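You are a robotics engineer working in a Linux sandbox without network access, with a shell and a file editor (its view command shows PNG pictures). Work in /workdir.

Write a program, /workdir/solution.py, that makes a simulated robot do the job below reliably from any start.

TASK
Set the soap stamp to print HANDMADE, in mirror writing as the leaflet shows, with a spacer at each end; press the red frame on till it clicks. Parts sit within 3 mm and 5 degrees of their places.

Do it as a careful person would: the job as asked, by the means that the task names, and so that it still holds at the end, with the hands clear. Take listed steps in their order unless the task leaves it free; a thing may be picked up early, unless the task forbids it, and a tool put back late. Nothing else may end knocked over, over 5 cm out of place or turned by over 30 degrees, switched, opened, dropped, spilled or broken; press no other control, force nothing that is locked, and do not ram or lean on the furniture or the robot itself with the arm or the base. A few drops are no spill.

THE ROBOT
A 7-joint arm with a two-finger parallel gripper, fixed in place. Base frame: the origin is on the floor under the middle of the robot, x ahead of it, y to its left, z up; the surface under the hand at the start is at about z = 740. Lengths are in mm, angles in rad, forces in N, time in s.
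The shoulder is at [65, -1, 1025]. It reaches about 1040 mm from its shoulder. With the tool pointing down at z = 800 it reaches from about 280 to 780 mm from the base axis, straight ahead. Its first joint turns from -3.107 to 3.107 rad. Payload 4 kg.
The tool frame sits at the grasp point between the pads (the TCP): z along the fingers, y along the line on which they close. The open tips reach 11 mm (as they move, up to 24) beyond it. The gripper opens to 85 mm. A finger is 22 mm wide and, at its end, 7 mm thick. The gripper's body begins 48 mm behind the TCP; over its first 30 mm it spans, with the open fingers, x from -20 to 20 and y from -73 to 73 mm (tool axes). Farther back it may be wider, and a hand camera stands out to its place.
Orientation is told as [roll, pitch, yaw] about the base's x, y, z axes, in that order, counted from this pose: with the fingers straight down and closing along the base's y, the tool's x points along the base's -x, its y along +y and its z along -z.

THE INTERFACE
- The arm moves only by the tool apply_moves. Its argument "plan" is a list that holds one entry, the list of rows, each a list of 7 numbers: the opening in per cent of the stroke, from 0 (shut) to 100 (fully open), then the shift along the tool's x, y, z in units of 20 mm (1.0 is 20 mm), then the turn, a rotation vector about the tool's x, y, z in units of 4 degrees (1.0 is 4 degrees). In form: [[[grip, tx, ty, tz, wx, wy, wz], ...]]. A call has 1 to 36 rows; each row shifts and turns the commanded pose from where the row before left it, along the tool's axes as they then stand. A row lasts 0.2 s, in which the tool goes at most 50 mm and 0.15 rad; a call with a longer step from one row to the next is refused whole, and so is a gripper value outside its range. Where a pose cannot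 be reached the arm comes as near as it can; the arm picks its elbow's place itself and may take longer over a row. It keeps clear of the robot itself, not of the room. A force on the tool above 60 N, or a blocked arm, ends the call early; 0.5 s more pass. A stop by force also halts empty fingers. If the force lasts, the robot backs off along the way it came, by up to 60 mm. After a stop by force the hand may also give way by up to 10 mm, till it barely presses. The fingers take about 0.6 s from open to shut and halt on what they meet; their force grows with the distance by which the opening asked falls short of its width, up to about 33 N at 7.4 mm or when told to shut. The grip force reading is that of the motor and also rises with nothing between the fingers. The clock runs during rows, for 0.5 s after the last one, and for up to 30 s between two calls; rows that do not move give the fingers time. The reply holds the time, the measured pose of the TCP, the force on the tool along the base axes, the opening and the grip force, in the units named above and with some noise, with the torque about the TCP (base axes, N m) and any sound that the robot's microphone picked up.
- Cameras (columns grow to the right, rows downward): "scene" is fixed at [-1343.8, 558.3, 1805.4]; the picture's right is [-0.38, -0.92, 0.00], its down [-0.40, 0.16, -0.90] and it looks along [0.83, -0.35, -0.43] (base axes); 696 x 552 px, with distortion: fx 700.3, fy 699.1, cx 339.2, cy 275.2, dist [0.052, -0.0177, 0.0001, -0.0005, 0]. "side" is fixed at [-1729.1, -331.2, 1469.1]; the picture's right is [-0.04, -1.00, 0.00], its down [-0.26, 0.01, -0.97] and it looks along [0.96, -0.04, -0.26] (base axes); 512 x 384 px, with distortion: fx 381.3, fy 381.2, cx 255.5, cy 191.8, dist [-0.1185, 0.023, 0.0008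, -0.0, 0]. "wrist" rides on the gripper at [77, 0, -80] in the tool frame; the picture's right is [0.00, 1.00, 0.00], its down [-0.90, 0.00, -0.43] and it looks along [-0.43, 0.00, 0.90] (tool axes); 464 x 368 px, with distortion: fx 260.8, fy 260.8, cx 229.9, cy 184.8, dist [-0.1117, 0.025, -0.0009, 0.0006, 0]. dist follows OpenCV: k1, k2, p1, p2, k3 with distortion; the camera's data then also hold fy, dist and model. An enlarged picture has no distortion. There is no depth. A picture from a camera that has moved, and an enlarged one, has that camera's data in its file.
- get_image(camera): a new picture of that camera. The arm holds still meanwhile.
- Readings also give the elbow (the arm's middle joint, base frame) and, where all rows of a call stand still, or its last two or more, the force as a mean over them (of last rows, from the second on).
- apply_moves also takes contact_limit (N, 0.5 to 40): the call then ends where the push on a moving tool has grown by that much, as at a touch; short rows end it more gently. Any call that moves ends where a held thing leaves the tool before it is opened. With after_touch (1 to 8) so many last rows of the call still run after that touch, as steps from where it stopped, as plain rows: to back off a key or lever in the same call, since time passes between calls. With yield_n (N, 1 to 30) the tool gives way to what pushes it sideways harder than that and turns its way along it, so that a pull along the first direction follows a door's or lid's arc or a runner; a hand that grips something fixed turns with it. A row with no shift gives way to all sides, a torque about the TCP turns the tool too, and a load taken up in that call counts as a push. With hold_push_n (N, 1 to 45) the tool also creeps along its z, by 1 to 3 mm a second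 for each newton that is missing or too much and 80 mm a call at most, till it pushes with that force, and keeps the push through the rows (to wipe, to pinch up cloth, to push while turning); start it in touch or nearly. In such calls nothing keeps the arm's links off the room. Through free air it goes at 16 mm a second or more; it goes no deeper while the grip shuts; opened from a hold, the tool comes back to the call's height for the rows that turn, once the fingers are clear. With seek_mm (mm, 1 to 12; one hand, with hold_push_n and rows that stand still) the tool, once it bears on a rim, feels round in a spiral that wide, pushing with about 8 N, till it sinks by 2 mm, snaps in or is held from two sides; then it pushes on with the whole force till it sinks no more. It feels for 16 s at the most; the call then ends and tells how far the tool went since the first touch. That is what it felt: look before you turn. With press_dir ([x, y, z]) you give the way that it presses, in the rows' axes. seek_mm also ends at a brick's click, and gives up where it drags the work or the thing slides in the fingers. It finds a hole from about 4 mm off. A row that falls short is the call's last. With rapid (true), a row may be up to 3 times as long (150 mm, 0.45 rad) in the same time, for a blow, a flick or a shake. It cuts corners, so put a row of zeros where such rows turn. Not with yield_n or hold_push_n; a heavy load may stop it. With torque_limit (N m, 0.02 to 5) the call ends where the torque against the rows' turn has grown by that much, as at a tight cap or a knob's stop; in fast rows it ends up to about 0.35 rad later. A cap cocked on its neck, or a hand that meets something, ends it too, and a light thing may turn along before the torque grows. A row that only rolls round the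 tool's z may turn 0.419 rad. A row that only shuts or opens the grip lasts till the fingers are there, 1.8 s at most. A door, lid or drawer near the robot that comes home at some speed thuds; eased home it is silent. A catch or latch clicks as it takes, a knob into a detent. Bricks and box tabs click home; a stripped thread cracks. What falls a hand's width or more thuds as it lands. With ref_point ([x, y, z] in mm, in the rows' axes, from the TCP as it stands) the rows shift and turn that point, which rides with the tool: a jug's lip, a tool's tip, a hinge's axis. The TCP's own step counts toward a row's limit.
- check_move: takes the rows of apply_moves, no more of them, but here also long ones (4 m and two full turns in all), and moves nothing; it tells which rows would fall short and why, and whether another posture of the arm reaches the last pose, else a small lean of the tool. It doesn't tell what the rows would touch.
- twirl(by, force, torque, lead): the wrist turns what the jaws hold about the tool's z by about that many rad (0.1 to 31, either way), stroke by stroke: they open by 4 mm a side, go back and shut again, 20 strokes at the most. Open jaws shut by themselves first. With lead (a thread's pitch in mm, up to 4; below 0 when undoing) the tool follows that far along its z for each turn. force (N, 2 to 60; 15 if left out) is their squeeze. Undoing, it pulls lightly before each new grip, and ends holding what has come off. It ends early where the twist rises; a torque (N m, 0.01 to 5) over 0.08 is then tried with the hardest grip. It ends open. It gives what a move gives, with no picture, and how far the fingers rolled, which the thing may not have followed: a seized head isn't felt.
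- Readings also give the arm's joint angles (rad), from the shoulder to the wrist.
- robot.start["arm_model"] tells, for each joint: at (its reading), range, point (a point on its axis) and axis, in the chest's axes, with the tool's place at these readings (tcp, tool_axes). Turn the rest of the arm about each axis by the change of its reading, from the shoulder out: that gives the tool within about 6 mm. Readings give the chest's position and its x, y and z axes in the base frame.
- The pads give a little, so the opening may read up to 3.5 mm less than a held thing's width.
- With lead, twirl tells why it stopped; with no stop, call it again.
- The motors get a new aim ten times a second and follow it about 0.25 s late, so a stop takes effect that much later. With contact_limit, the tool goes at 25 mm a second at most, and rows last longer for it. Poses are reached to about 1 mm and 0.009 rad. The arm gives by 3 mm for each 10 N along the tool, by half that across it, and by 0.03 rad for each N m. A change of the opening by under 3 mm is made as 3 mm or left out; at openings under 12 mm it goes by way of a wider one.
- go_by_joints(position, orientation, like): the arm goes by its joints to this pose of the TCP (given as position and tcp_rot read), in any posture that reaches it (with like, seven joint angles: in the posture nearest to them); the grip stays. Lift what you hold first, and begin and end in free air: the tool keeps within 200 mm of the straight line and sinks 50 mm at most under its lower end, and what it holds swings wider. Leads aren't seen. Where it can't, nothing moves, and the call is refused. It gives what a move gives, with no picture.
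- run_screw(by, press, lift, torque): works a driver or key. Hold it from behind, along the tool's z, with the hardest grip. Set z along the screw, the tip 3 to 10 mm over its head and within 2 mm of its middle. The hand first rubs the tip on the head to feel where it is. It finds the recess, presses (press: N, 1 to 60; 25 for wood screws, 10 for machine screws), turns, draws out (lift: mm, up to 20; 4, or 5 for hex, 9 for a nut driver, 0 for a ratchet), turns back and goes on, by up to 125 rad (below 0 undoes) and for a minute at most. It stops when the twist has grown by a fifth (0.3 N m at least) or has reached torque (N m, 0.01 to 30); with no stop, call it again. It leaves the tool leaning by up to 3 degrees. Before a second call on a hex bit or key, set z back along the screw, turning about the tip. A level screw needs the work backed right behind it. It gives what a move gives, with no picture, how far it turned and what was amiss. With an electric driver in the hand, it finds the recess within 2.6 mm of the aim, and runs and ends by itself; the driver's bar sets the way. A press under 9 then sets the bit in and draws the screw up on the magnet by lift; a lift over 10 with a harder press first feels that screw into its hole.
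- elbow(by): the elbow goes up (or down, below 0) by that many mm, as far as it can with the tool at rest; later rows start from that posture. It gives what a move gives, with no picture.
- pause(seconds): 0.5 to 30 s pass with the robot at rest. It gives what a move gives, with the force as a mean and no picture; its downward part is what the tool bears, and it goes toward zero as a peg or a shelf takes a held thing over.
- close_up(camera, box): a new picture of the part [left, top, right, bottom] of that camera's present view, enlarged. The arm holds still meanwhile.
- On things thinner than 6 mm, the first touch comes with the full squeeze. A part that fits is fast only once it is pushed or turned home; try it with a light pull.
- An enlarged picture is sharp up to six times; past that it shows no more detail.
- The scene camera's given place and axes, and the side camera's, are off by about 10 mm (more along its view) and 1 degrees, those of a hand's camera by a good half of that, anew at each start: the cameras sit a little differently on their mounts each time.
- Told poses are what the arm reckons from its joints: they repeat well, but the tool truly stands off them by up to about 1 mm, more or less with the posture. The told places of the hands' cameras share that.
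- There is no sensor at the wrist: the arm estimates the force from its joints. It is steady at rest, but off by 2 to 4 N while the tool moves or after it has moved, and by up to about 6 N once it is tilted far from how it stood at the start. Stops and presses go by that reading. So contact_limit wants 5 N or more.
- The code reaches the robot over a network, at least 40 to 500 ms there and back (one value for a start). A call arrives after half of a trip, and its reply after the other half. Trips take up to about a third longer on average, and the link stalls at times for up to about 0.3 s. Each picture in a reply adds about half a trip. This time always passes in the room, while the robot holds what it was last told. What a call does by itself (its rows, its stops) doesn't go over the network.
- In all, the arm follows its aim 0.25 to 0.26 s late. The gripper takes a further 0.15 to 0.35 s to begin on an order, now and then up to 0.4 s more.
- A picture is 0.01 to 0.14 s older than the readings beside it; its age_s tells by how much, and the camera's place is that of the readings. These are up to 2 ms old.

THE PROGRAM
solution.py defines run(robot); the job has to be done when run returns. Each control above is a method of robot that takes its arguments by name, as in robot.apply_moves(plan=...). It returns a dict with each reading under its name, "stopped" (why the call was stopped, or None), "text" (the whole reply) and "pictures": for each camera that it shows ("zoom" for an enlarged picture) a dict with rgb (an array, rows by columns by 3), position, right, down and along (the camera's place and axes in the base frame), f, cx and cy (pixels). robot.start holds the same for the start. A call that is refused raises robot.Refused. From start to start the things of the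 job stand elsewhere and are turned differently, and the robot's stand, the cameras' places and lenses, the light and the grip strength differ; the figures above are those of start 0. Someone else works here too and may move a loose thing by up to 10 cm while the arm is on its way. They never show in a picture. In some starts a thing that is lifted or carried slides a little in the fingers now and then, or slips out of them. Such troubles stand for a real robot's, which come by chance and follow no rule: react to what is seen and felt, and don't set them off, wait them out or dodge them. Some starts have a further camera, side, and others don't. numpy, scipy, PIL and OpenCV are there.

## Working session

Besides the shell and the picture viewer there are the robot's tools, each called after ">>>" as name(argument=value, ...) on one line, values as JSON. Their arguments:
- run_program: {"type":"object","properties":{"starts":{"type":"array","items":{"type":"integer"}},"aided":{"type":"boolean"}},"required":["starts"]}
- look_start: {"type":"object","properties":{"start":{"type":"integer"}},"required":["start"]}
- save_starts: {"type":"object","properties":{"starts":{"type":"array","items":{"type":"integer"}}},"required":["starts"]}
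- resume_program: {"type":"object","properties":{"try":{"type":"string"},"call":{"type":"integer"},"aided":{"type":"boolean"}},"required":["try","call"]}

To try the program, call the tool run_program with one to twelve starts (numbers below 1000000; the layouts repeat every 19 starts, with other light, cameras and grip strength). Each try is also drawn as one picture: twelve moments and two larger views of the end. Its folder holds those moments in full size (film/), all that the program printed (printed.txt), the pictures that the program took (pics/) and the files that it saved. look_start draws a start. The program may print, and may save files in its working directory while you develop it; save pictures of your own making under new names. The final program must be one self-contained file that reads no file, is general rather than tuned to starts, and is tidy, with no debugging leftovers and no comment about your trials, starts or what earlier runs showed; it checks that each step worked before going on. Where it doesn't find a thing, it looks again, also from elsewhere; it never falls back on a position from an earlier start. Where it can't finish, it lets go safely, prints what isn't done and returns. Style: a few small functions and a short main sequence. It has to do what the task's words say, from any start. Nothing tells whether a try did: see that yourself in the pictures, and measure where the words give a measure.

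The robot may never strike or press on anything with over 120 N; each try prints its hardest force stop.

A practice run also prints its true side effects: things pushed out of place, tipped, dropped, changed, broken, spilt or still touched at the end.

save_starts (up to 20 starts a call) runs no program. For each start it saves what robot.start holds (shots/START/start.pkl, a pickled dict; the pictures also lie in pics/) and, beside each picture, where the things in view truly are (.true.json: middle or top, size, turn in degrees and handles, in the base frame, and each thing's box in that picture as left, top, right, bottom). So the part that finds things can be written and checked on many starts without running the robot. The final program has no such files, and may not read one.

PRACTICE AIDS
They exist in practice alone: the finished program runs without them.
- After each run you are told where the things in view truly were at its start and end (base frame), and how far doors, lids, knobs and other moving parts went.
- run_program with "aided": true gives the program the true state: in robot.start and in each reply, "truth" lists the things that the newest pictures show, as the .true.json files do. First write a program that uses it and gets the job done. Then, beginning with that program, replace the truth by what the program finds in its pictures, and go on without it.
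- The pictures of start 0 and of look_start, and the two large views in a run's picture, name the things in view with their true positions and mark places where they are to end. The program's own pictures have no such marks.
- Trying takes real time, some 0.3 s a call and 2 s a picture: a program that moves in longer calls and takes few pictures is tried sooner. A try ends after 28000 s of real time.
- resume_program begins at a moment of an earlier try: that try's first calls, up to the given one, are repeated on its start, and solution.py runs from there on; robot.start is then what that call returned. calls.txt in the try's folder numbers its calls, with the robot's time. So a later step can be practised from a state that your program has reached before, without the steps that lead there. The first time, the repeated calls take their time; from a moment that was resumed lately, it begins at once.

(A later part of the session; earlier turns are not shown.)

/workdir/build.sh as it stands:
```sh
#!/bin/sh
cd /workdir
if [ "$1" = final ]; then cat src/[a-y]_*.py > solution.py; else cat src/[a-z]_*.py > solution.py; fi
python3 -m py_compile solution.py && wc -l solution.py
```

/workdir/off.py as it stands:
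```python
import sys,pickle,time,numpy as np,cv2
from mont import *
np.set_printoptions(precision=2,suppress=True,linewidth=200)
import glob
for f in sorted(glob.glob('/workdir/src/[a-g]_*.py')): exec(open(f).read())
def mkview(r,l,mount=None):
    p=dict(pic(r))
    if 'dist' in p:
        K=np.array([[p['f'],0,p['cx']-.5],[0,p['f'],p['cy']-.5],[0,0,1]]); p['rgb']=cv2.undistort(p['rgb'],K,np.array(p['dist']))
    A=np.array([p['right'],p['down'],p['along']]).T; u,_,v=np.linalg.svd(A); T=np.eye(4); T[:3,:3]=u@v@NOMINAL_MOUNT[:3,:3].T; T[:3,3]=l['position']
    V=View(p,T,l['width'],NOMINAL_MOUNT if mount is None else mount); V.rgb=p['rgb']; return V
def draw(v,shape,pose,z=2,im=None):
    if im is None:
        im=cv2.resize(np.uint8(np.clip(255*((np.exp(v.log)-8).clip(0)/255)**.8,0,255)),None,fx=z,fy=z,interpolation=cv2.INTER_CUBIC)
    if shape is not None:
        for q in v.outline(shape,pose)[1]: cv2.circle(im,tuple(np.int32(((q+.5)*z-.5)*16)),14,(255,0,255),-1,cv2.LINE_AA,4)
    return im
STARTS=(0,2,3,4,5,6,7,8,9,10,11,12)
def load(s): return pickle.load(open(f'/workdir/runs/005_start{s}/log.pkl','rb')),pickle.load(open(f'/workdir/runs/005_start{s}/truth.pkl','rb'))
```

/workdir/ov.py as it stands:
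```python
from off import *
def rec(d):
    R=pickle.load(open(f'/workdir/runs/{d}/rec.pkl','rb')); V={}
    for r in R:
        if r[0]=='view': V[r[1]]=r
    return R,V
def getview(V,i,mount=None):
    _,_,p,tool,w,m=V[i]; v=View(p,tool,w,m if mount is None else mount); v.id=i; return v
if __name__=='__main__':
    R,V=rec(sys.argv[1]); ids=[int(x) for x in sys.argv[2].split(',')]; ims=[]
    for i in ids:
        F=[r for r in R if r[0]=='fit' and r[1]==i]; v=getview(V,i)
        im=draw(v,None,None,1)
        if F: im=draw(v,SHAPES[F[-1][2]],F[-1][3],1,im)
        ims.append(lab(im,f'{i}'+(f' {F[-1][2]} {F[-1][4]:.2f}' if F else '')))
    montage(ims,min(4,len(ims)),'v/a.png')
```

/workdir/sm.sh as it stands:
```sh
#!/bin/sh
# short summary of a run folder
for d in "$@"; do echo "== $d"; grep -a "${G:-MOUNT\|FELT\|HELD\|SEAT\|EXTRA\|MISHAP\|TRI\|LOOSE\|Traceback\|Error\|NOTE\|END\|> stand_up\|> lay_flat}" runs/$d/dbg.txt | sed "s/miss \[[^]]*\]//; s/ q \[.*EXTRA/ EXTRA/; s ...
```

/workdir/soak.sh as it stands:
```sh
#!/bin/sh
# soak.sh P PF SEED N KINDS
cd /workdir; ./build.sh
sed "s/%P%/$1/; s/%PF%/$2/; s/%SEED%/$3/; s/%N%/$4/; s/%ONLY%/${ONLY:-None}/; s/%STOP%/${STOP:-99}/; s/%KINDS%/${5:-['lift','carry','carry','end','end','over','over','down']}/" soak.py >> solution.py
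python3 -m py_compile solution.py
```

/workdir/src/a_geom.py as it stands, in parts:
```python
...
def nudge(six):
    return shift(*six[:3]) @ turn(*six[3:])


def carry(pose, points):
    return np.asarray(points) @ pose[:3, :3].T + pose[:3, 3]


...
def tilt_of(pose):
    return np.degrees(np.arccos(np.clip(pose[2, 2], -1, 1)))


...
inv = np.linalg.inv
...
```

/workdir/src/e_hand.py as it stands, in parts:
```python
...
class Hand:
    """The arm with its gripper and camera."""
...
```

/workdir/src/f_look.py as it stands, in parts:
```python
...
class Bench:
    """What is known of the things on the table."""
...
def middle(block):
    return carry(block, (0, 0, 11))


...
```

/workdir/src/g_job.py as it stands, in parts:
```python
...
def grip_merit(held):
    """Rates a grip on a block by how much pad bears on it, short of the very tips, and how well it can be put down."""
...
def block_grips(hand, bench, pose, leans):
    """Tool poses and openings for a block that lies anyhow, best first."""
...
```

>>> resume_program(try="014_start14", call=96, aided=true)

```text
start 14: the program ran to its end; ended at 457 s after 110 calls; force stops 0; side effects: none; picture: runs/017_start14/film.png
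truly, at the start (base frame, mm): steel stamp block middle [417.0, 472.0, 755.0], turned -134.0 degrees; letter e block middle [564.0, 283.0, 756.0], turned -45.0 degrees; letter d block middle [526.0, 244.0, 756.0], turned -45.0 degrees; letter a block middle [585.0, 185.0, 756.0], turned -45.0 degrees; letter m block middle [505.0, 342.0, 756.0], turned -45.0 degrees; letter d block middle [623.0, 223.0, 756.0], turned -45.0 degrees; letter n block middle [466.0, 304.0, 756.0], turned -45.0 degrees; letter a block middle [594.0, 253.0, 756.0], turned -45.0 degrees; letter h block middle [555.0, 215.0, 756.0], turned -45.0 degrees; blank spacer middle [188.0, 652.0, 755.0], turned -59.0 degrees; blank spacer middle [219.0, 601.0, 755.0], turned -59.0 degrees; red keeper frame middle [251.0, 655.0, 749.0], turned -59.0 degrees; frame tray middle [229.0, 642.0, 745.0], turned -59.0 degrees; washcloth middle [41.0, 772.0, 761.0], its own corners [[114.0, 765.0, 743.0], [9.0, 746.0, 743.0], [-89.0, 804.0, 749.0], [127.0, 864.0, 745.0]], 40% lying open
truly, at the end (base frame, mm): steel stamp block middle [359.0, 467.0, 755.0], turned -138.0 degrees; letter e block middle [564.0, 283.0, 756.0], turned -45.0 degrees; letter d block middle [526.0, 244.0, 756.0], turned -45.0 degrees; letter a block middle [585.0, 185.0, 756.0], turned -45.0 degrees; letter m block middle [505.0, 342.0, 756.0], turned -45.0 degrees; letter d block middle [623.0, 223.0, 756.0], turned -45.0 degrees; letter n block middle [466.0, 304.0, 756.0], turned -45.0 degrees; letter a block middle [594.0, 253.0, 756.0], turned -45.0 degrees; letter h block middle [555.0, 215.0, 756.0], turned -45.0 degrees; blank spacer middle [188.0, 652.0, 755.0], turned -59.0 degrees; blank spacer middle [399.0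, 504.0, 765.0], turned -138.0 degrees; red keeper frame middle [251.0, 655.0, 749.0], turned -59.0 degrees; frame tray middle [229.0, 642.0, 745.0], turned -59.0 degrees; letter t block middle [496.0, 274.0, 756.0], turned -45.0 degrees; letter l block middle [534.0, 312.0, 756.0], turned -45.0 degrees; type tray middle [545.0, 263.0, 745.0], turned -45.0 degrees
enough 1
```

```bash
cd /workdir && G='NOTE\|SEAT\|EXTRA\|MISHAP\|TRI\|LOOSE\|Traceback\|Error\|END\|> stand_up\|> make_room\|> take' ./sm.sh 017_start14
```

```text
== 017_start14
[10] TRI [4, 6, 8, 10] [396.13 500.1 757.73] tilt 89 score 0.80
[10] LOOSE N M T L spacer block
[10] > stand_up [ 404.3 507.47 757.53 101.69 39.58 -103.92] real 72
[12] > make_room [ 404.3 507.47 757.53 101.69 39.58 -103.92] real 82
[31] TRI [25, 27, 29, 31] [337.31 447.37 758.08] tilt 92 score 0.76
[31] LOOSE N M T L spacer block
[31] > stand_up [345.42 454.8 758.44 35.27 -86.5 31.37] real 143
[36] > take [334.95 448.79 782.66 153.51 -68.25 35.17] [ -8. -11. 23.4 -79.95 49.1 49.1 ] 9 real 160
[57] TRI [51, 53, 55, 57] [280.36 351.59 744.09] tilt 90 score 0.83
[57] LOOSE N M T L spacer block
[60] > take [ 297.26 341.05 764.73 -35.62 -123.97 -17.29] [ 2.81 0. 37.04 0. -141.76 -0. ] 9 real 229
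[81] TRI [75, 77, 79, 81] [276.57 353.6 749.21] tilt 0 score 0.81
[82] LOOSE N M T L spacer spacer
[88] > take [282. 350.04 773.12 49.41 173.09 -0. ] [ 6. 0. 36.5 -0. -180. -0. ] 12.50 real 293
[109] SEAT spacer [-0. -0.3 -0. ] 0.88 True
[109] END
```

```bash
cd /workdir && ./soak.sh 0.45 0.5 33 4 "['lift','carry','end','end','over','over','down']"
```

```text
1220 solution.py
```

>>> run_program(starts=[15,16,17,18], aided=true)

```text
start 15: the program ran to its end; ended at 1191 s after 704 calls; force stops 0; side effects: none; picture: runs/018_start15/film.png
truly, at the start (base frame, mm): steel stamp block middle [498.0, 414.0, 755.0], turned -53.0 degrees; letter e block middle [660.0, 253.0, 756.0], turned -45.0 degrees; letter d block middle [622.0, 215.0, 756.0], turned -45.0 degrees; letter a block middle [682.0, 156.0, 756.0], turned -45.0 degrees; letter m block middle [601.0, 313.0, 756.0], turned -45.0 degrees; letter d block middle [720.0, 194.0, 756.0], turned -45.0 degrees; letter n block middle [563.0, 274.0, 756.0], turned -45.0 degrees; letter a block middle [690.0, 223.0, 756.0], turned -45.0 degrees; letter h block middle [652.0, 185.0, 756.0], turned -45.0 degrees; blank spacer middle [256.0, 545.0, 755.0], turned -49.0 degrees; blank spacer middle [295.0, 500.0, 755.0], turned -49.0 degrees; red keeper frame middle [317.0, 558.0, 749.0], turned -49.0 degrees; frame tray middle [298.0, 542.0, 745.0], turned -49.0 degrees; letter t block middle [593.0, 245.0, 756.0], turned -45.0 degrees; letter l block middle [631.0, 283.0, 756.0], turned -45.0 degrees
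truly, at the end (base frame, mm): steel stamp block middle [538.0, 452.0, 755.0], turned -57.0 degrees; letter e block middle [514.0, 488.0, 766.0], turned -57.0 degrees; letter d block middle [521.0, 478.0, 766.0], turned -57.0 degrees; letter a block middle [553.0, 429.0, 766.0], turned -57.0 degrees; letter m block middle [534.0, 458.0, 766.0], turned -57.0 degrees; letter d block middle [540.0, 449.0, 766.0], turned -57.0 degrees; letter n block middle [547.0, 439.0, 766.0], turned -57.0 degrees; letter a block middle [527.0, 468.0, 766.0], turned -57.0 degrees; letter h block middle [560.0, 419.0, 766.0], turned -57.0 degrees; blank spacer middle [567.0, 407.0, 765.0], turned -57.0 degrees; blank spacer middle [508.0, 498.0, 765.0], turned -57.0 degrees; red keeper frame middle [538.0, 452.0, 769.0], turned -57.0 degrees; leaflet middle [640.0, 659.0, 873.0], turned -27.0 degrees; letter l block middle [631.0, 283.0, 756.0], turned -45.0 degrees; letter t block middle [593.0, 245.0, 756.0], turned -45.0 degrees; type tray middle [641.0, 234.0, 745.0], turned -45.0 degrees
Trying again: a part slipped out of the fingers
Trying again: a part slipped out of the fingers
Trying again: a part slipped out of the fingers
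Trying again: a part slipped out of the fingers
Trying again: a part slipped out of the fingers
Trying again: a part slipped out of the fingers
Trying again: a part slipped out of the fingers

start 16: the program ran to its end; ended at 2188 s after 960 calls; force stops 0; side effects: none; picture: runs/018_start16/film.png
truly, at the start (base frame, mm): steel stamp block middle [394.0, 432.0, 755.0], turned -60.0 degrees; letter e block middle [554.0, 288.0, 756.0], turned -45.0 degrees; letter d block middle [516.0, 250.0, 756.0], turned -45.0 degrees; letter a block middle [576.0, 191.0, 756.0], turned -45.0 degrees; letter m block middle [495.0, 348.0, 756.0], turned -45.0 degrees; letter d block middle [614.0, 229.0, 756.0], turned -45.0 degrees; letter n block middle [457.0, 310.0, 756.0], turned -45.0 degrees; letter a block middle [584.0, 259.0, 756.0], turned -45.0 degrees; letter h block middle [546.0, 221.0, 756.0], turned -45.0 degrees; blank spacer middle [206.0, 606.0, 755.0], turned -23.0 degrees; blank spacer middle [261.0, 582.0, 755.0], turned -23.0 degrees; red keeper frame middle [255.0, 645.0, 749.0], turned -23.0 degrees; frame tray middle [245.0, 622.0, 745.0], turned -23.0 degrees; letter t block middle [486.0, 280.0, 756.0], turned -45.0 degrees; letter l block middle [525.0, 318.0, 756.0], turned -45.0 degrees; type tray middle [535.0, 269.0, 745.0], turned -45.0 degrees
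truly, at the end (base frame, mm): steel stamp block middle [394.0, 432.0, 755.0], turned -60.0 degrees; letter e block middle [373.0, 469.0, 766.0], turned -60.0 degrees; letter d block middle [378.0, 459.0, 766.0], turned -60.0 degrees; letter a block middle [409.0, 408.0, 766.0], turned -60.0 degrees; letter m block middle [391.0, 438.0, 766.0], turned -60.0 degrees; letter d block middle [397.0, 428.0, 766.0], turned -60.0 degrees; letter n block middle [403.0, 418.0, 766.0], turned -60.0 degrees; letter a block middle [385.0, 449.0, 766.0], turned -60.0 degrees; letter h block middle [415.0, 398.0, 766.0], turned -59.0 degrees; blank spacer middle [422.0, 385.0, 765.0], turned -60.0 degrees; blank spacer middle [366.0, 479.0, 765.0], turned -60.0 degrees; red keeper frame middle [394.0, 432.0, 769.0], turned -60.0 degrees; letter l block middle [525.0, 318.0, 756.0], turned -45.0 degrees; letter t block middle [486.0, 280.0, 756.0], turned -45.0 degrees; type tray middle [535.0, 269.0, 745.0], turned -45.0 degrees; frame tray middle [242.0, 617.0, 745.0], turned -24.0 degrees
Trying again: a part slipped out of the fingers
Trying again: a part slipped out of the fingers
Trying again: a part slipped out of the fingers
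Trying again: a part slipped out of the fingers
Trying again: a part slipped out of the fingers

start 17: the program ran to its end; ended at 1146 s after 667 calls; force stops 0; side effects: none; picture: runs/018_start17/film.png
truly, at the start (base frame, mm): steel stamp block middle [546.0, 324.0, 755.0], turned -38.0 degrees; letter e block middle [732.0, 174.0, 756.0], turned -53.0 degrees; letter d block middle [689.0, 141.0, 756.0], turned -53.0 degrees; letter a block middle [740.0, 75.0, 756.0], turned -53.0 degrees; letter m block middle [681.0, 241.0, 756.0], turned -53.0 degrees; letter d block middle [783.0, 107.0, 756.0], turned -53.0 degrees; letter n block middle [638.0, 208.0, 756.0], turned -53.0 degrees; letter a block middle [758.0, 141.0, 756.0], turned -53.0 degrees; letter h block middle [715.0, 108.0, 756.0], turned -53.0 degrees; blank spacer middle [332.0, 538.0, 755.0], turned -53.0 degrees; blank spacer middle [368.0, 490.0, 755.0], turned -53.0 degrees; red keeper frame middle [394.0, 547.0, 749.0], turned -53.0 degrees; frame tray middle [374.0, 532.0, 745.0], turned -53.0 degrees; washcloth middle [218.0, 666.0, 761.0], its own corners [[291.0, 659.0, 743.0], [186.0, 640.0, 743.0], [88.0, 698.0, 749.0], [304.0, 758.0, 745.0]], 40% lying open
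truly, at the end (base frame, mm): steel stamp block middle [546.0, 325.0, 755.0], turned -38.0 degrees; letter e block middle [512.0, 351.0, 766.0], turned -38.0 degrees; letter d block middle [522.0, 344.0, 766.0], turned -38.0 degrees; letter a block middle [531.0, 337.0, 766.0], turned -38.0 degrees; letter m block middle [540.0, 329.0, 766.0], turned -38.0 degrees; letter d block middle [550.0, 322.0, 766.0], turned -38.0 degrees; letter n block middle [559.0, 315.0, 766.0], turned -38.0 degrees; letter a block middle [568.0, 307.0, 766.0], turned -38.0 degrees; letter h block middle [577.0, 300.0, 766.0], turned -38.0 degrees; blank spacer middle [589.0, 291.0, 765.0], turned -38.0 degrees; blank spacer middle [503.0, 359.0, 765.0], turned -38.0 degrees; red keeper frame middle [546.0, 325.0, 769.0], turned -38.0 degrees; letter t block middle [664.0, 175.0, 756.0], turned -53.0 degrees; letter l block middle [707.0, 208.0, 756.0], turned -53.0 degrees; type tray middle [711.0, 158.0, 745.0], turned -53.0 degrees; frame tray middle [374.0, 532.0, 745.0], turned -53.0 degrees
Trying again: a part slipped out of the fingers
Trying again: a part slipped out of the fingers
Trying again: a part slipped out of the fingers
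Trying again: a part slipped out of the fingers
Trying again: a part slipped out of the fingers

start 18: the program ran to its end; ended at 1723 s after 802 calls; force stops 0; side effects: none; picture: runs/018_start18/film.png
truly, at the start (base frame, mm): steel stamp block middle [446.0, 373.0, 755.0], turned 85.0 degrees; letter e block middle [623.0, 208.0, 756.0], turned -54.0 degrees; letter d block middle [580.0, 176.0, 756.0], turned -54.0 degrees; letter a block middle [630.0, 109.0, 756.0], turned -54.0 degrees; letter m block middle [573.0, 276.0, 756.0], turned -54.0 degrees; letter d block middle [673.0, 141.0, 756.0], turned -54.0 degrees; letter n block middle [530.0, 244.0, 756.0], turned -54.0 degrees; letter a block middle [648.0, 174.0, 756.0], turned -54.0 degrees; letter h block middle [605.0, 142.0, 756.0], turned -54.0 degrees; blank spacer middle [245.0, 571.0, 755.0], turned -40.0 degrees; blank spacer middle [291.0, 532.0, 755.0], turned -40.0 degrees; red keeper frame middle [303.0, 594.0, 749.0], turned -40.0 degrees; frame tray middle [287.0, 574.0, 745.0], turned -40.0 degrees; letter t block middle [555.0, 210.0, 756.0], turned -54.0 degrees
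truly, at the end (base frame, mm): steel stamp block middle [446.0, 373.0, 755.0], turned 85.0 degrees; letter e block middle [451.0, 416.0, 766.0], turned -95.0 degrees; letter d block middle [449.0, 404.0, 766.0], turned -95.0 degrees; letter a block middle [444.0, 345.0, 766.0], turned -95.0 degrees; letter m block middle [447.0, 381.0, 766.0], turned -95.0 degrees; letter d block middle [446.0, 369.0, 766.0], turned -95.0 degrees; letter n block middle [445.0, 357.0, 766.0], turned -95.0 degrees; letter a block middle [448.0, 392.0, 766.0], turned -95.0 degrees; letter h block middle [443.0, 333.0, 766.0], turned -96.0 degrees; blank spacer middle [441.0, 319.0, 765.0], turned -95.0 degrees; blank spacer middle [452.0, 428.0, 765.0], turned -95.0 degrees; red keeper frame middle [446.0, 373.0, 769.0], turned -95.0 degrees; letter t block middle [555.0, 210.0, 756.0], turned -54.0 degrees; letter l block middle [598.0, 242.0, 756.0], turned -54.0 degrees; type tray middle [601.0, 192.0, 745.0], turned -54.0 degrees; leaflet middle [589.0, 625.0, 873.0], turned -58.0 degrees
Trying again: a part slipped out of the fingers
Trying again: a part slipped out of the fingers
Trying again: a part slipped out of the fingers
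Trying again: a part slipped out of the fingers
Trying again: a part slipped out of the fingers
Trying again: a block lies where it cannot be gripped
```

```bash
cd /workdir; W=130 G='NOTE\|SEAT.*False\|EXTRA.*left\|MISHAP\|TRI\|Traceback\|Error\|END\|> stand_up\|> make_room\|> lay_flat' ./sm.sh 018_start16 018_start18; ls runs/018_start18 runs/018_start18/film
```

```text
== 018_start16
[102] NOTE DROP D end [384.0, 449.3, 821.9]
[103] MISHAP insert a part slipped out of the fingers [384. 449.3 821.9]
[117] TRI [109, 113, 115, 117] [409.52 401.75 767.49] tilt 63 score 0.74
[123] TRI [111, 119, 121, 123] [409.47 404.9 793.7 ] tilt 108 score 0.28
[125] > stand_up [417.94 406.72 762.45 56.77 -32.46 -53.06] real 228
[151] TRI [145, 147, 149, 151] [329.22 343.41 750.94] tilt 0 score 0.82
[201] NOTE DROP A carry [444.4, 389.0, 821.9]
[202] MISHAP insert a part slipped out of the fingers [444.4 389. 821.9]
[214] TRI [208, 210, 212, 214] [466.69 370.08 759.34] tilt 43 score 0.79
[217] > stand_up [472.05 364.91 751.24 -14.01 -41.72 -48.45] real 417
[243] TRI [237, 239, 241, 243] [329.66 342.89 750.71] tilt 1 score 0.78
[360] NOTE DROP A over [413.8, 398.7, 820.7]
[361] MISHAP lower_onto a part slipped out of the fingers [413.8 398.7 820.7]
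[373] TRI [367, 369, 371, 373] [411.78 402.55 759.76] tilt 90 score 0.79
[375] > stand_up [406.18 412.02 759.76 45.57 81.65 -47.07] real 725
[377] > make_room [406.18 412.02 759.76 45.57 81.65 -47.07] real 730
[377] > stand_up [402.99 417.6 753.4 0. 0. -59.42] real 730
[403] TRI [397, 399, 401, 403] [326.71 345.12 750.77] tilt 0 score 0.81
[417] TRI [409, 413, 415, 417] [411.68 402.48 759.23] tilt 90 score 0.83
[423] TRI [411, 419, 421, 423] [419.72 389.97 757.95] tilt 144 score 0.57
[423] > stand_up [406.05 411.93 759.22 91.42 -50.97 90.61] real 872
[425] > make_room [406.05 411.93 759.22 91.42 -50.97 90.61] real 882
[425] > stand_up [397.03 427.79 753.4 0. 0. -59.44] real 882
[451] TRI [445, 447, 449, 451] [360.34 281.04 750.65] tilt 0 score 0.83
[465] TRI [457, 461, 463, 465] [411.79 402.8 759.38] tilt 91 score 0.82
[471] TRI [459, 467, 469, 471] [419.42 389.77 758.2 ] tilt 140 score 0.59
[471] > stand_up [406.2 412.27 759.51 46.56 81.77 -46.24] real 1014
[473] > make_room [406.2 412.27 759.51 46.56 81.77 -46.24] real 1026
[473] > stand_up [390.79 438.08 753.4 0. 0. -59.41] real 1026
[499] TRI [493, 495, 497, 499] [316.8 410.89 750.99] tilt 0 score 0.82
[515] TRI [505, 511, 513, 515] [474.61 377.05 771.25] tilt 153 score 0.32
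[521] TRI [507, 517, 519, 521] [411.76 402.59 759.69] tilt 89 score 0.81
[527] TRI [509, 523, 525, 527] [419.08 389.96 758.91] tilt 140 score 0.59
[527] > stand_up [406.18 412.07 759.45 90.4 -48.99 90.03] real 1188
[529] > make_room [406.18 412.07 759.45 90.4 -48.99 90.03] real 1196
[552] TRI [542, 548, 550, 552] [474.82 376.83 769.05] tilt 134 score 0.31
[558] TRI [544, 554, 556, 558] [410.16 405.25 759.94] tilt 89 score 0.80
[564] TRI [546, 560, 562, 564] [423.86 384. 758.64] tilt 155 score 0.42
[564] > stand_up [404.47 414.66 759.8 46.11 80.13 -45.33] real 1300
[590] TRI [584, 586, 588, 590] [261.56 339.3 746. ] tilt 90 score 0.83
[614] TRI [608, 610, 612, 614] [262.11 340.39 750.75] tilt 0 score 0.80
[626] TRI [620, 622, 624, 626] [475.14 374.97 767.13] tilt 152 score 0.32
[637] NOTE DROP M carry [394.4, 430.8, 821.0]
[638] MISHAP insert a part slipped out of the fingers [394.4 430.8 821. ]
[650] TRI [644, 646, 648, 650] [473.44 377.24 770.31] tilt 153 score 0.33
[659] TRI [653, 655, 657, 659] [294.86 411.6 745.28] tilt 91 score 0.76
[659] > stand_up [284.07 413.7 745.38 6.18 90.48 -11.05] real 1556
[685] TRI [679, 681, 683, 685] [305.37 287.97 745.13] tilt 90 score 0.84
[709] TRI [703, 705, 707, 709] [306.86 286.6 750.4 ] tilt 0 score 0.80
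[721] TRI [715, 717, 719, 721] [473.91 376.17 771.07] tilt 152 score 0.32
[906] TRI [900, 902, 904, 906] [255.15 644.6 753.1 ] tilt 4 score 0.97
[916] move 4 [255.6 646.3 810.1] F [-1.3, 1.7, 0.5] w 29.3 t 2102.9 EXTRA ['stopped in row 4: the held thing left the tool; the co
[917] MISHAP take a part slipped out of the fingers [256. 646.1 811.4]
[927] TRI [921, 923, 925, 927] [256.08 648.14 752.11] tilt 5 score 0.97
[960] END real 2176
== 018_start18
[80] move 12 [562.5 276.1 822.3] F [1.3, -1.1, 0.4] w 0.0 t 129.9 EXTRA ['stopped in row 5: the held thing left the tool; the comm
[80] MISHAP insert a part slipped out of the fingers [562.5 276.1 822.3]
[98] TRI [91, 94, 96, 98] [602.86 270.5 751.29] tilt 163 score 0.52
[104] TRI [92, 100, 102, 104] [564.87 287.56 752.84] tilt 72 score 0.82
[104] > stand_up [571.04 279.15 749.35 -33.49 -65.89 -46.24] real 193
[130] TRI [124, 126, 128, 130] [361.75 293.03 751.13] tilt 1 score 0.80
[190] TRI [184, 186, 188, 190] [600.77 271.92 753.41] tilt 102 score 0.74
[190] > stand_up [597.67 261.61 755.7 19.13 130.89 105.84] real 372
[216] TRI [210, 212, 214, 216] [397.08 232.9 749.27] tilt 102 score 0.78
[240] TRI [234, 236, 238, 240] [402.03 224.15 750.58] tilt 2 score 0.82
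[280] NOTE DROP D carry [473.0, 353.6, 821.7]
[281] MISHAP insert a part slipped out of the fingers [473. 353.6 821.7]
[293] TRI [287, 289, 291, 293] [496.12 323.2 748.82] tilt 17 score 0.44
[302] TRI [296, 298, 300, 302] [497.08 320.38 750.94] tilt 1 score 0.81
[314] NOTE DROP D end [447.0, 395.0, 821.1]
[315] MISHAP insert a part slipped out of the fingers [447. 395. 821.1]
[329] TRI [321, 325, 327, 329] [492.54 384.52 746.16] tilt 89 score 0.84
[335] TRI [323, 331, 333, 335] [478.37 383.59 769.69] tilt 151 score 0.35
[337] > stand_up [481.62 385.83 745.99 5.21 88.98 -5.5 ] real 751
[363] TRI [357, 359, 361, 363] [363.76 363.3 745.85] tilt 89 score 0.83
[387] TRI [381, 383, 385, 387] [361.81 365.17 751.2 ] tilt 1 score 0.80
[402] NOTE DROP D end [448.4, 394.5, 822.3]
[403] MISHAP insert a part slipped out of the fingers [448.4 394.5 822.3]
[415] TRI [409, 411, 413, 415] [448.29 396.94 765.1 ] tilt 0 score 0.68
[417] > stand_up [448.24 396.96 754.1 -0.16 0.32 -95.38] real 947
[443] TRI [437, 439, 441, 443] [362.52 364.9 751.29] tilt 1 score 0.80
[483] NOTE DROP A carry [446.2, 382.2, 821.8]
[484] MISHAP insert a part slipped out of the fingers [446.2 382.2 821.8]
[498] TRI [490, 494, 496, 498] [443.68 380.21 767.37] tilt 59 score 0.77
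[504] TRI [492, 500, 502, 504] [429.82 389.45 770.73] tilt 137 score 0.29
[506] > stand_up [453.07 379.31 761.7 44.13 -48.73 -85.87] real 1160
[508] MISHAP stand_up a block lies where it cannot be gripped [388.4 273.2 950.3]
[521] TRI [513, 517, 519, 521] [443.73 380.17 767.64] tilt 59 score 0.75
[527] TRI [515, 523, 525, 527] [430.17 390.04 770.95] tilt 137 score 0.28
[530] > stand_up [453.12 379.24 761.98 43.71 -49.05 -85.45] real 1238
[556] TRI [550, 552, 554, 556] [397.53 231.7 751.03] tilt 0 score 0.84
[769] TRI [763, 765, 767, 769] [302.44 593.67 753.93] tilt 1 score 0.97
[802] END real 1759
runs/018_start18:
calls.txt
dbg.txt
film
film.png
pics
printed.txt
rec.pkl
solution.py

runs/018_start18/film:
00_0s.png
01_47s.png
02_87s.png
03_137s.png
04_236s.png
05_379s.png
06_560s.png
07_782s.png
08_979s.png
09_1214s.png
10_1422s.png
11_1723s.png
```

View /workdir/runs/018_start18/film.png

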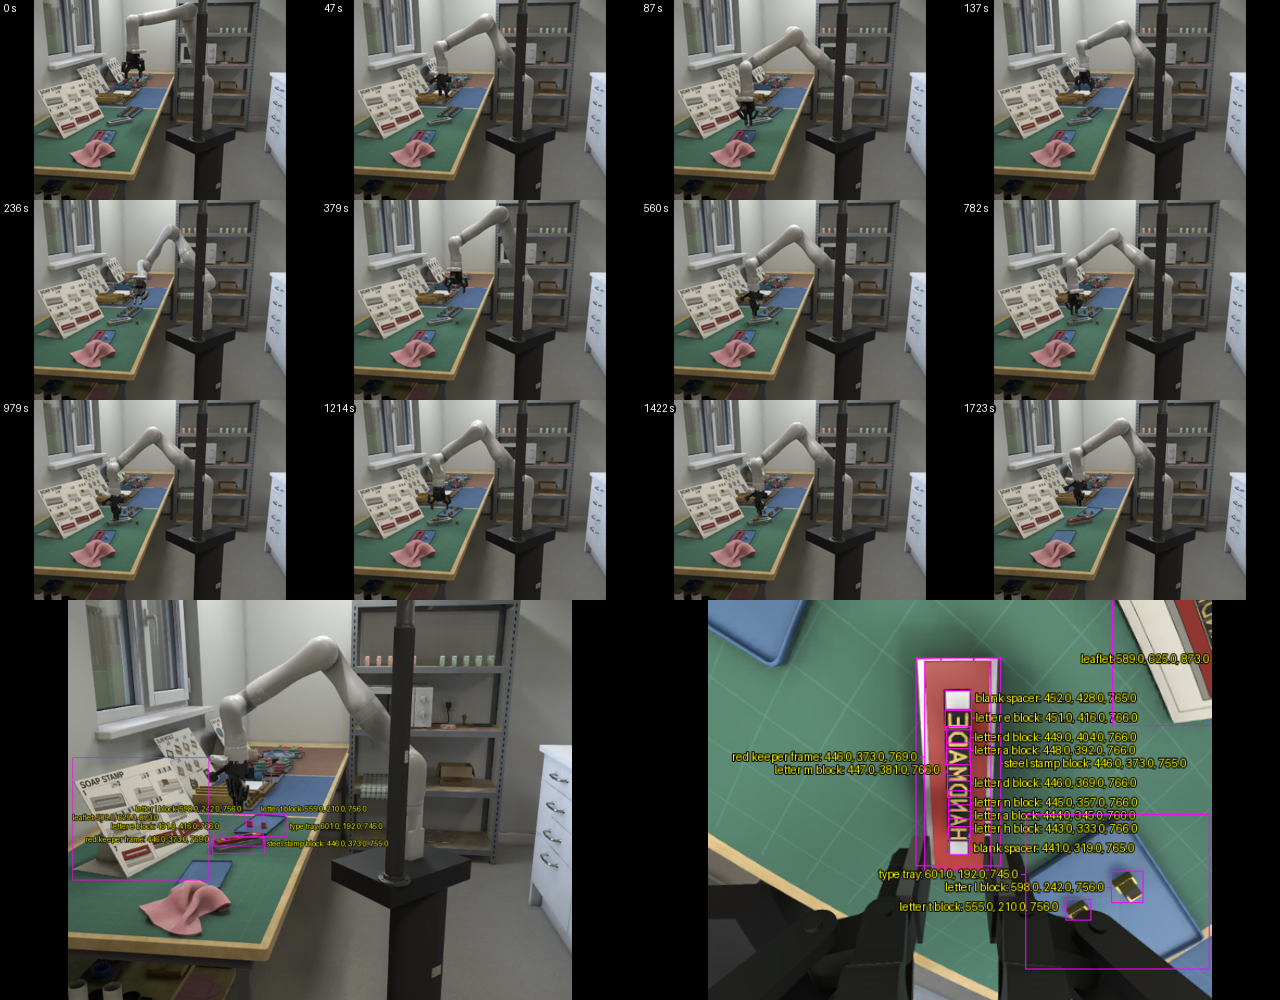

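```bash
cd /workdir && python3 ov.py 018_start18 490,494,496,498; cat > p10.py <<'EOF'
from ov import *
R,V=rec('018_start18')
st=[r for r in R if r[0]=='state' and r[1]==506][-1]
b=Bench(); vars(b).update(st[2])
class H:
    shoulder=np.array([65,-1,1025]); bearing=Hand.bearing
for six in ([453.07,379.31,761.7,44.13,-48.73,-85.87],[453.12,379.24,761.98,43.71,-49.05,-85.45]):
    pose=nudge(np.array(six)); print(b.count,(inv(b.stamp)@pose).round(2),carry(inv(b.stamp),middle(pose)))
    for leans in ((0,),(12,),(25,),(40,)):
        g=block_grips(H(),b,pose,leans); print(leans,len(g),[(op,round(grip_merit(inv(t)@pose),2),round(180-tilt_of(t))) for t,op in g[:3]])
EOF
python3 p10.py; sed -n '/^\[530\] > stand_up/,/^\[545\]/p' runs/018_start18/dbg.txt | sed 's/ q \[.*//; s/  */ /g' | cut -c1-150
```

```text
3 [[ 1.   -0.   -0.   -6.65]
 [ 0.    0.52 -0.86  7.03]
 [ 0.    0.86  0.52 -1.9 ]
 [ 0.    0.    0.    1.  ]] [-6.66 -2.4   3.77]
(0,) 0 []
(12,) 0 []
(25,) 0 []
(40,) 3 [(20, np.float64(2.1), 40), (20, np.float64(2.1), 40), (20, np.float64(2.05), 40)]
3 [[ 1.   -0.01 -0.   -6.59]
 [ 0.    0.51 -0.86  7.09]
 [ 0.01  0.86  0.51 -1.62]
 [ 0.    0.    0.    1.  ]] [-6.63 -2.34  4.04]
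(0,) 0 []
(12,) 0 []
(25,) 1 [(20, np.float64(2.08), 25)]
(40,) 3 [(20, np.float64(2.1), 40), (20, np.float64(2.1), 40), (20, np.float64(2.05), 40)]
[530] > stand_up [453.12 379.24 761.98 43.71 -49.05 -85.45] real 1238
[531] move 3 [389.3 274.6 949. ] miss [ 0.15 0.59 0.6 0.11 -0. -0.02] F [1.9, -2.2, -1.8] w 84.7 t 1240.9
[532] < free_place = [396.79 231.53 739.6 0. 0. 0. ]
[533] move 7 [443.7 381.2 899.8] miss [ 0.13 0.18 0.24 0.17 0.11 -0.11] F [0.1, 0.1, -1.2] w 20.1 t 1248.1
[534] move 2 [443.7 381.1 900. ] miss [ 0.12 0.08 0.03 0.03 -0.11 0.01] F [-0.2, 0.5, -0.9] w 20.1 t 1249.3
[535] move 3 [444.3 381. 830. ] miss [-0.49 0.03 0.04 0.14 -0.11 0.01] F [-0.3, -0.3, -0.1] w 20.1 t 1250.7
[535] > take [ 443.77 380.54 795.04 -8.18 -179.77 1.22] [ -9.43 -0. 33.07 -91.42 91.42 -51.72] 9 real 1251
[536] move 7 7 [443.8 381.6 809.2] miss [ 0.12 0.86 -0.17 0.03 -0.11 0.01] F [0.7, -0.9, 0.8] w 20.1 t 1253.0
[537] move 13 7 [444. 380.8 797.3] miss [-0.21 0.25 -2.26 -0.09 -0.23 -0.11] F [0.5, -1.3, 5.9] w 20.1 t 1256.4
[538] move 4 [444.1 381. 797.3] miss [-0.29 0.46 -2.27 -0.09 -0.12 -0.11] F [0.6, -1.3, 6.2] w 20.1 t 1258.0
[539] move 3 [444.3 381.7 797. ] miss [-0.43 1.18 -1.98 -0.26 -0.17 -0.11] F [0.2, -0.5, 5.6] w 11.6 t 1259.8
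[540] move 3 12 [444.1 379.7 803.1] miss [-0.41 -0.81 -0.05 -0.09 -0.12 -0.11] F [-0.2, -0.7, -1.7] w 11.6 t 1261.2
[541] move 3 [444.4 380.6 818.4] miss [-0.62 0.12 0.26 -0.09 -0.12 -0.11] F [0.7, -0.7, -1.6] w 11.6 t 1262.6
[541] > put_down [ 408.68 214.23 769.63 -61.91 -117.68 -28.87] real 1261
[542] move 14 [409.2 214.1 818.8] miss [-0.1 0.35 -0.45 0.07 0.02 -0.2 ] F [-2.1, -0.5, -2.6] w 11.6 t 1266.2
[543] move 10 7 [409. 213.9 783.3] miss [-0.52 0.05 -0.11 0.07 0.02 -0.2 ] F [-1.8, -2.2, -0.9] w 11.6 t 1269.0
[544] move 13 7 [409.5 213.9 770.8] miss [ 0.42 0.49 -1.32 0. 0.19 -0.24] F [-0.3, -3.4, 3.2] w 11.6 t 1272.4
[545] move 4 [409.5 214.1 770.6] miss [ 1.52 0.6 -2.03 0. 0.36 -0.24] F [-0.8, -2.8, 5.3] w 11.6 t 1274.0
```

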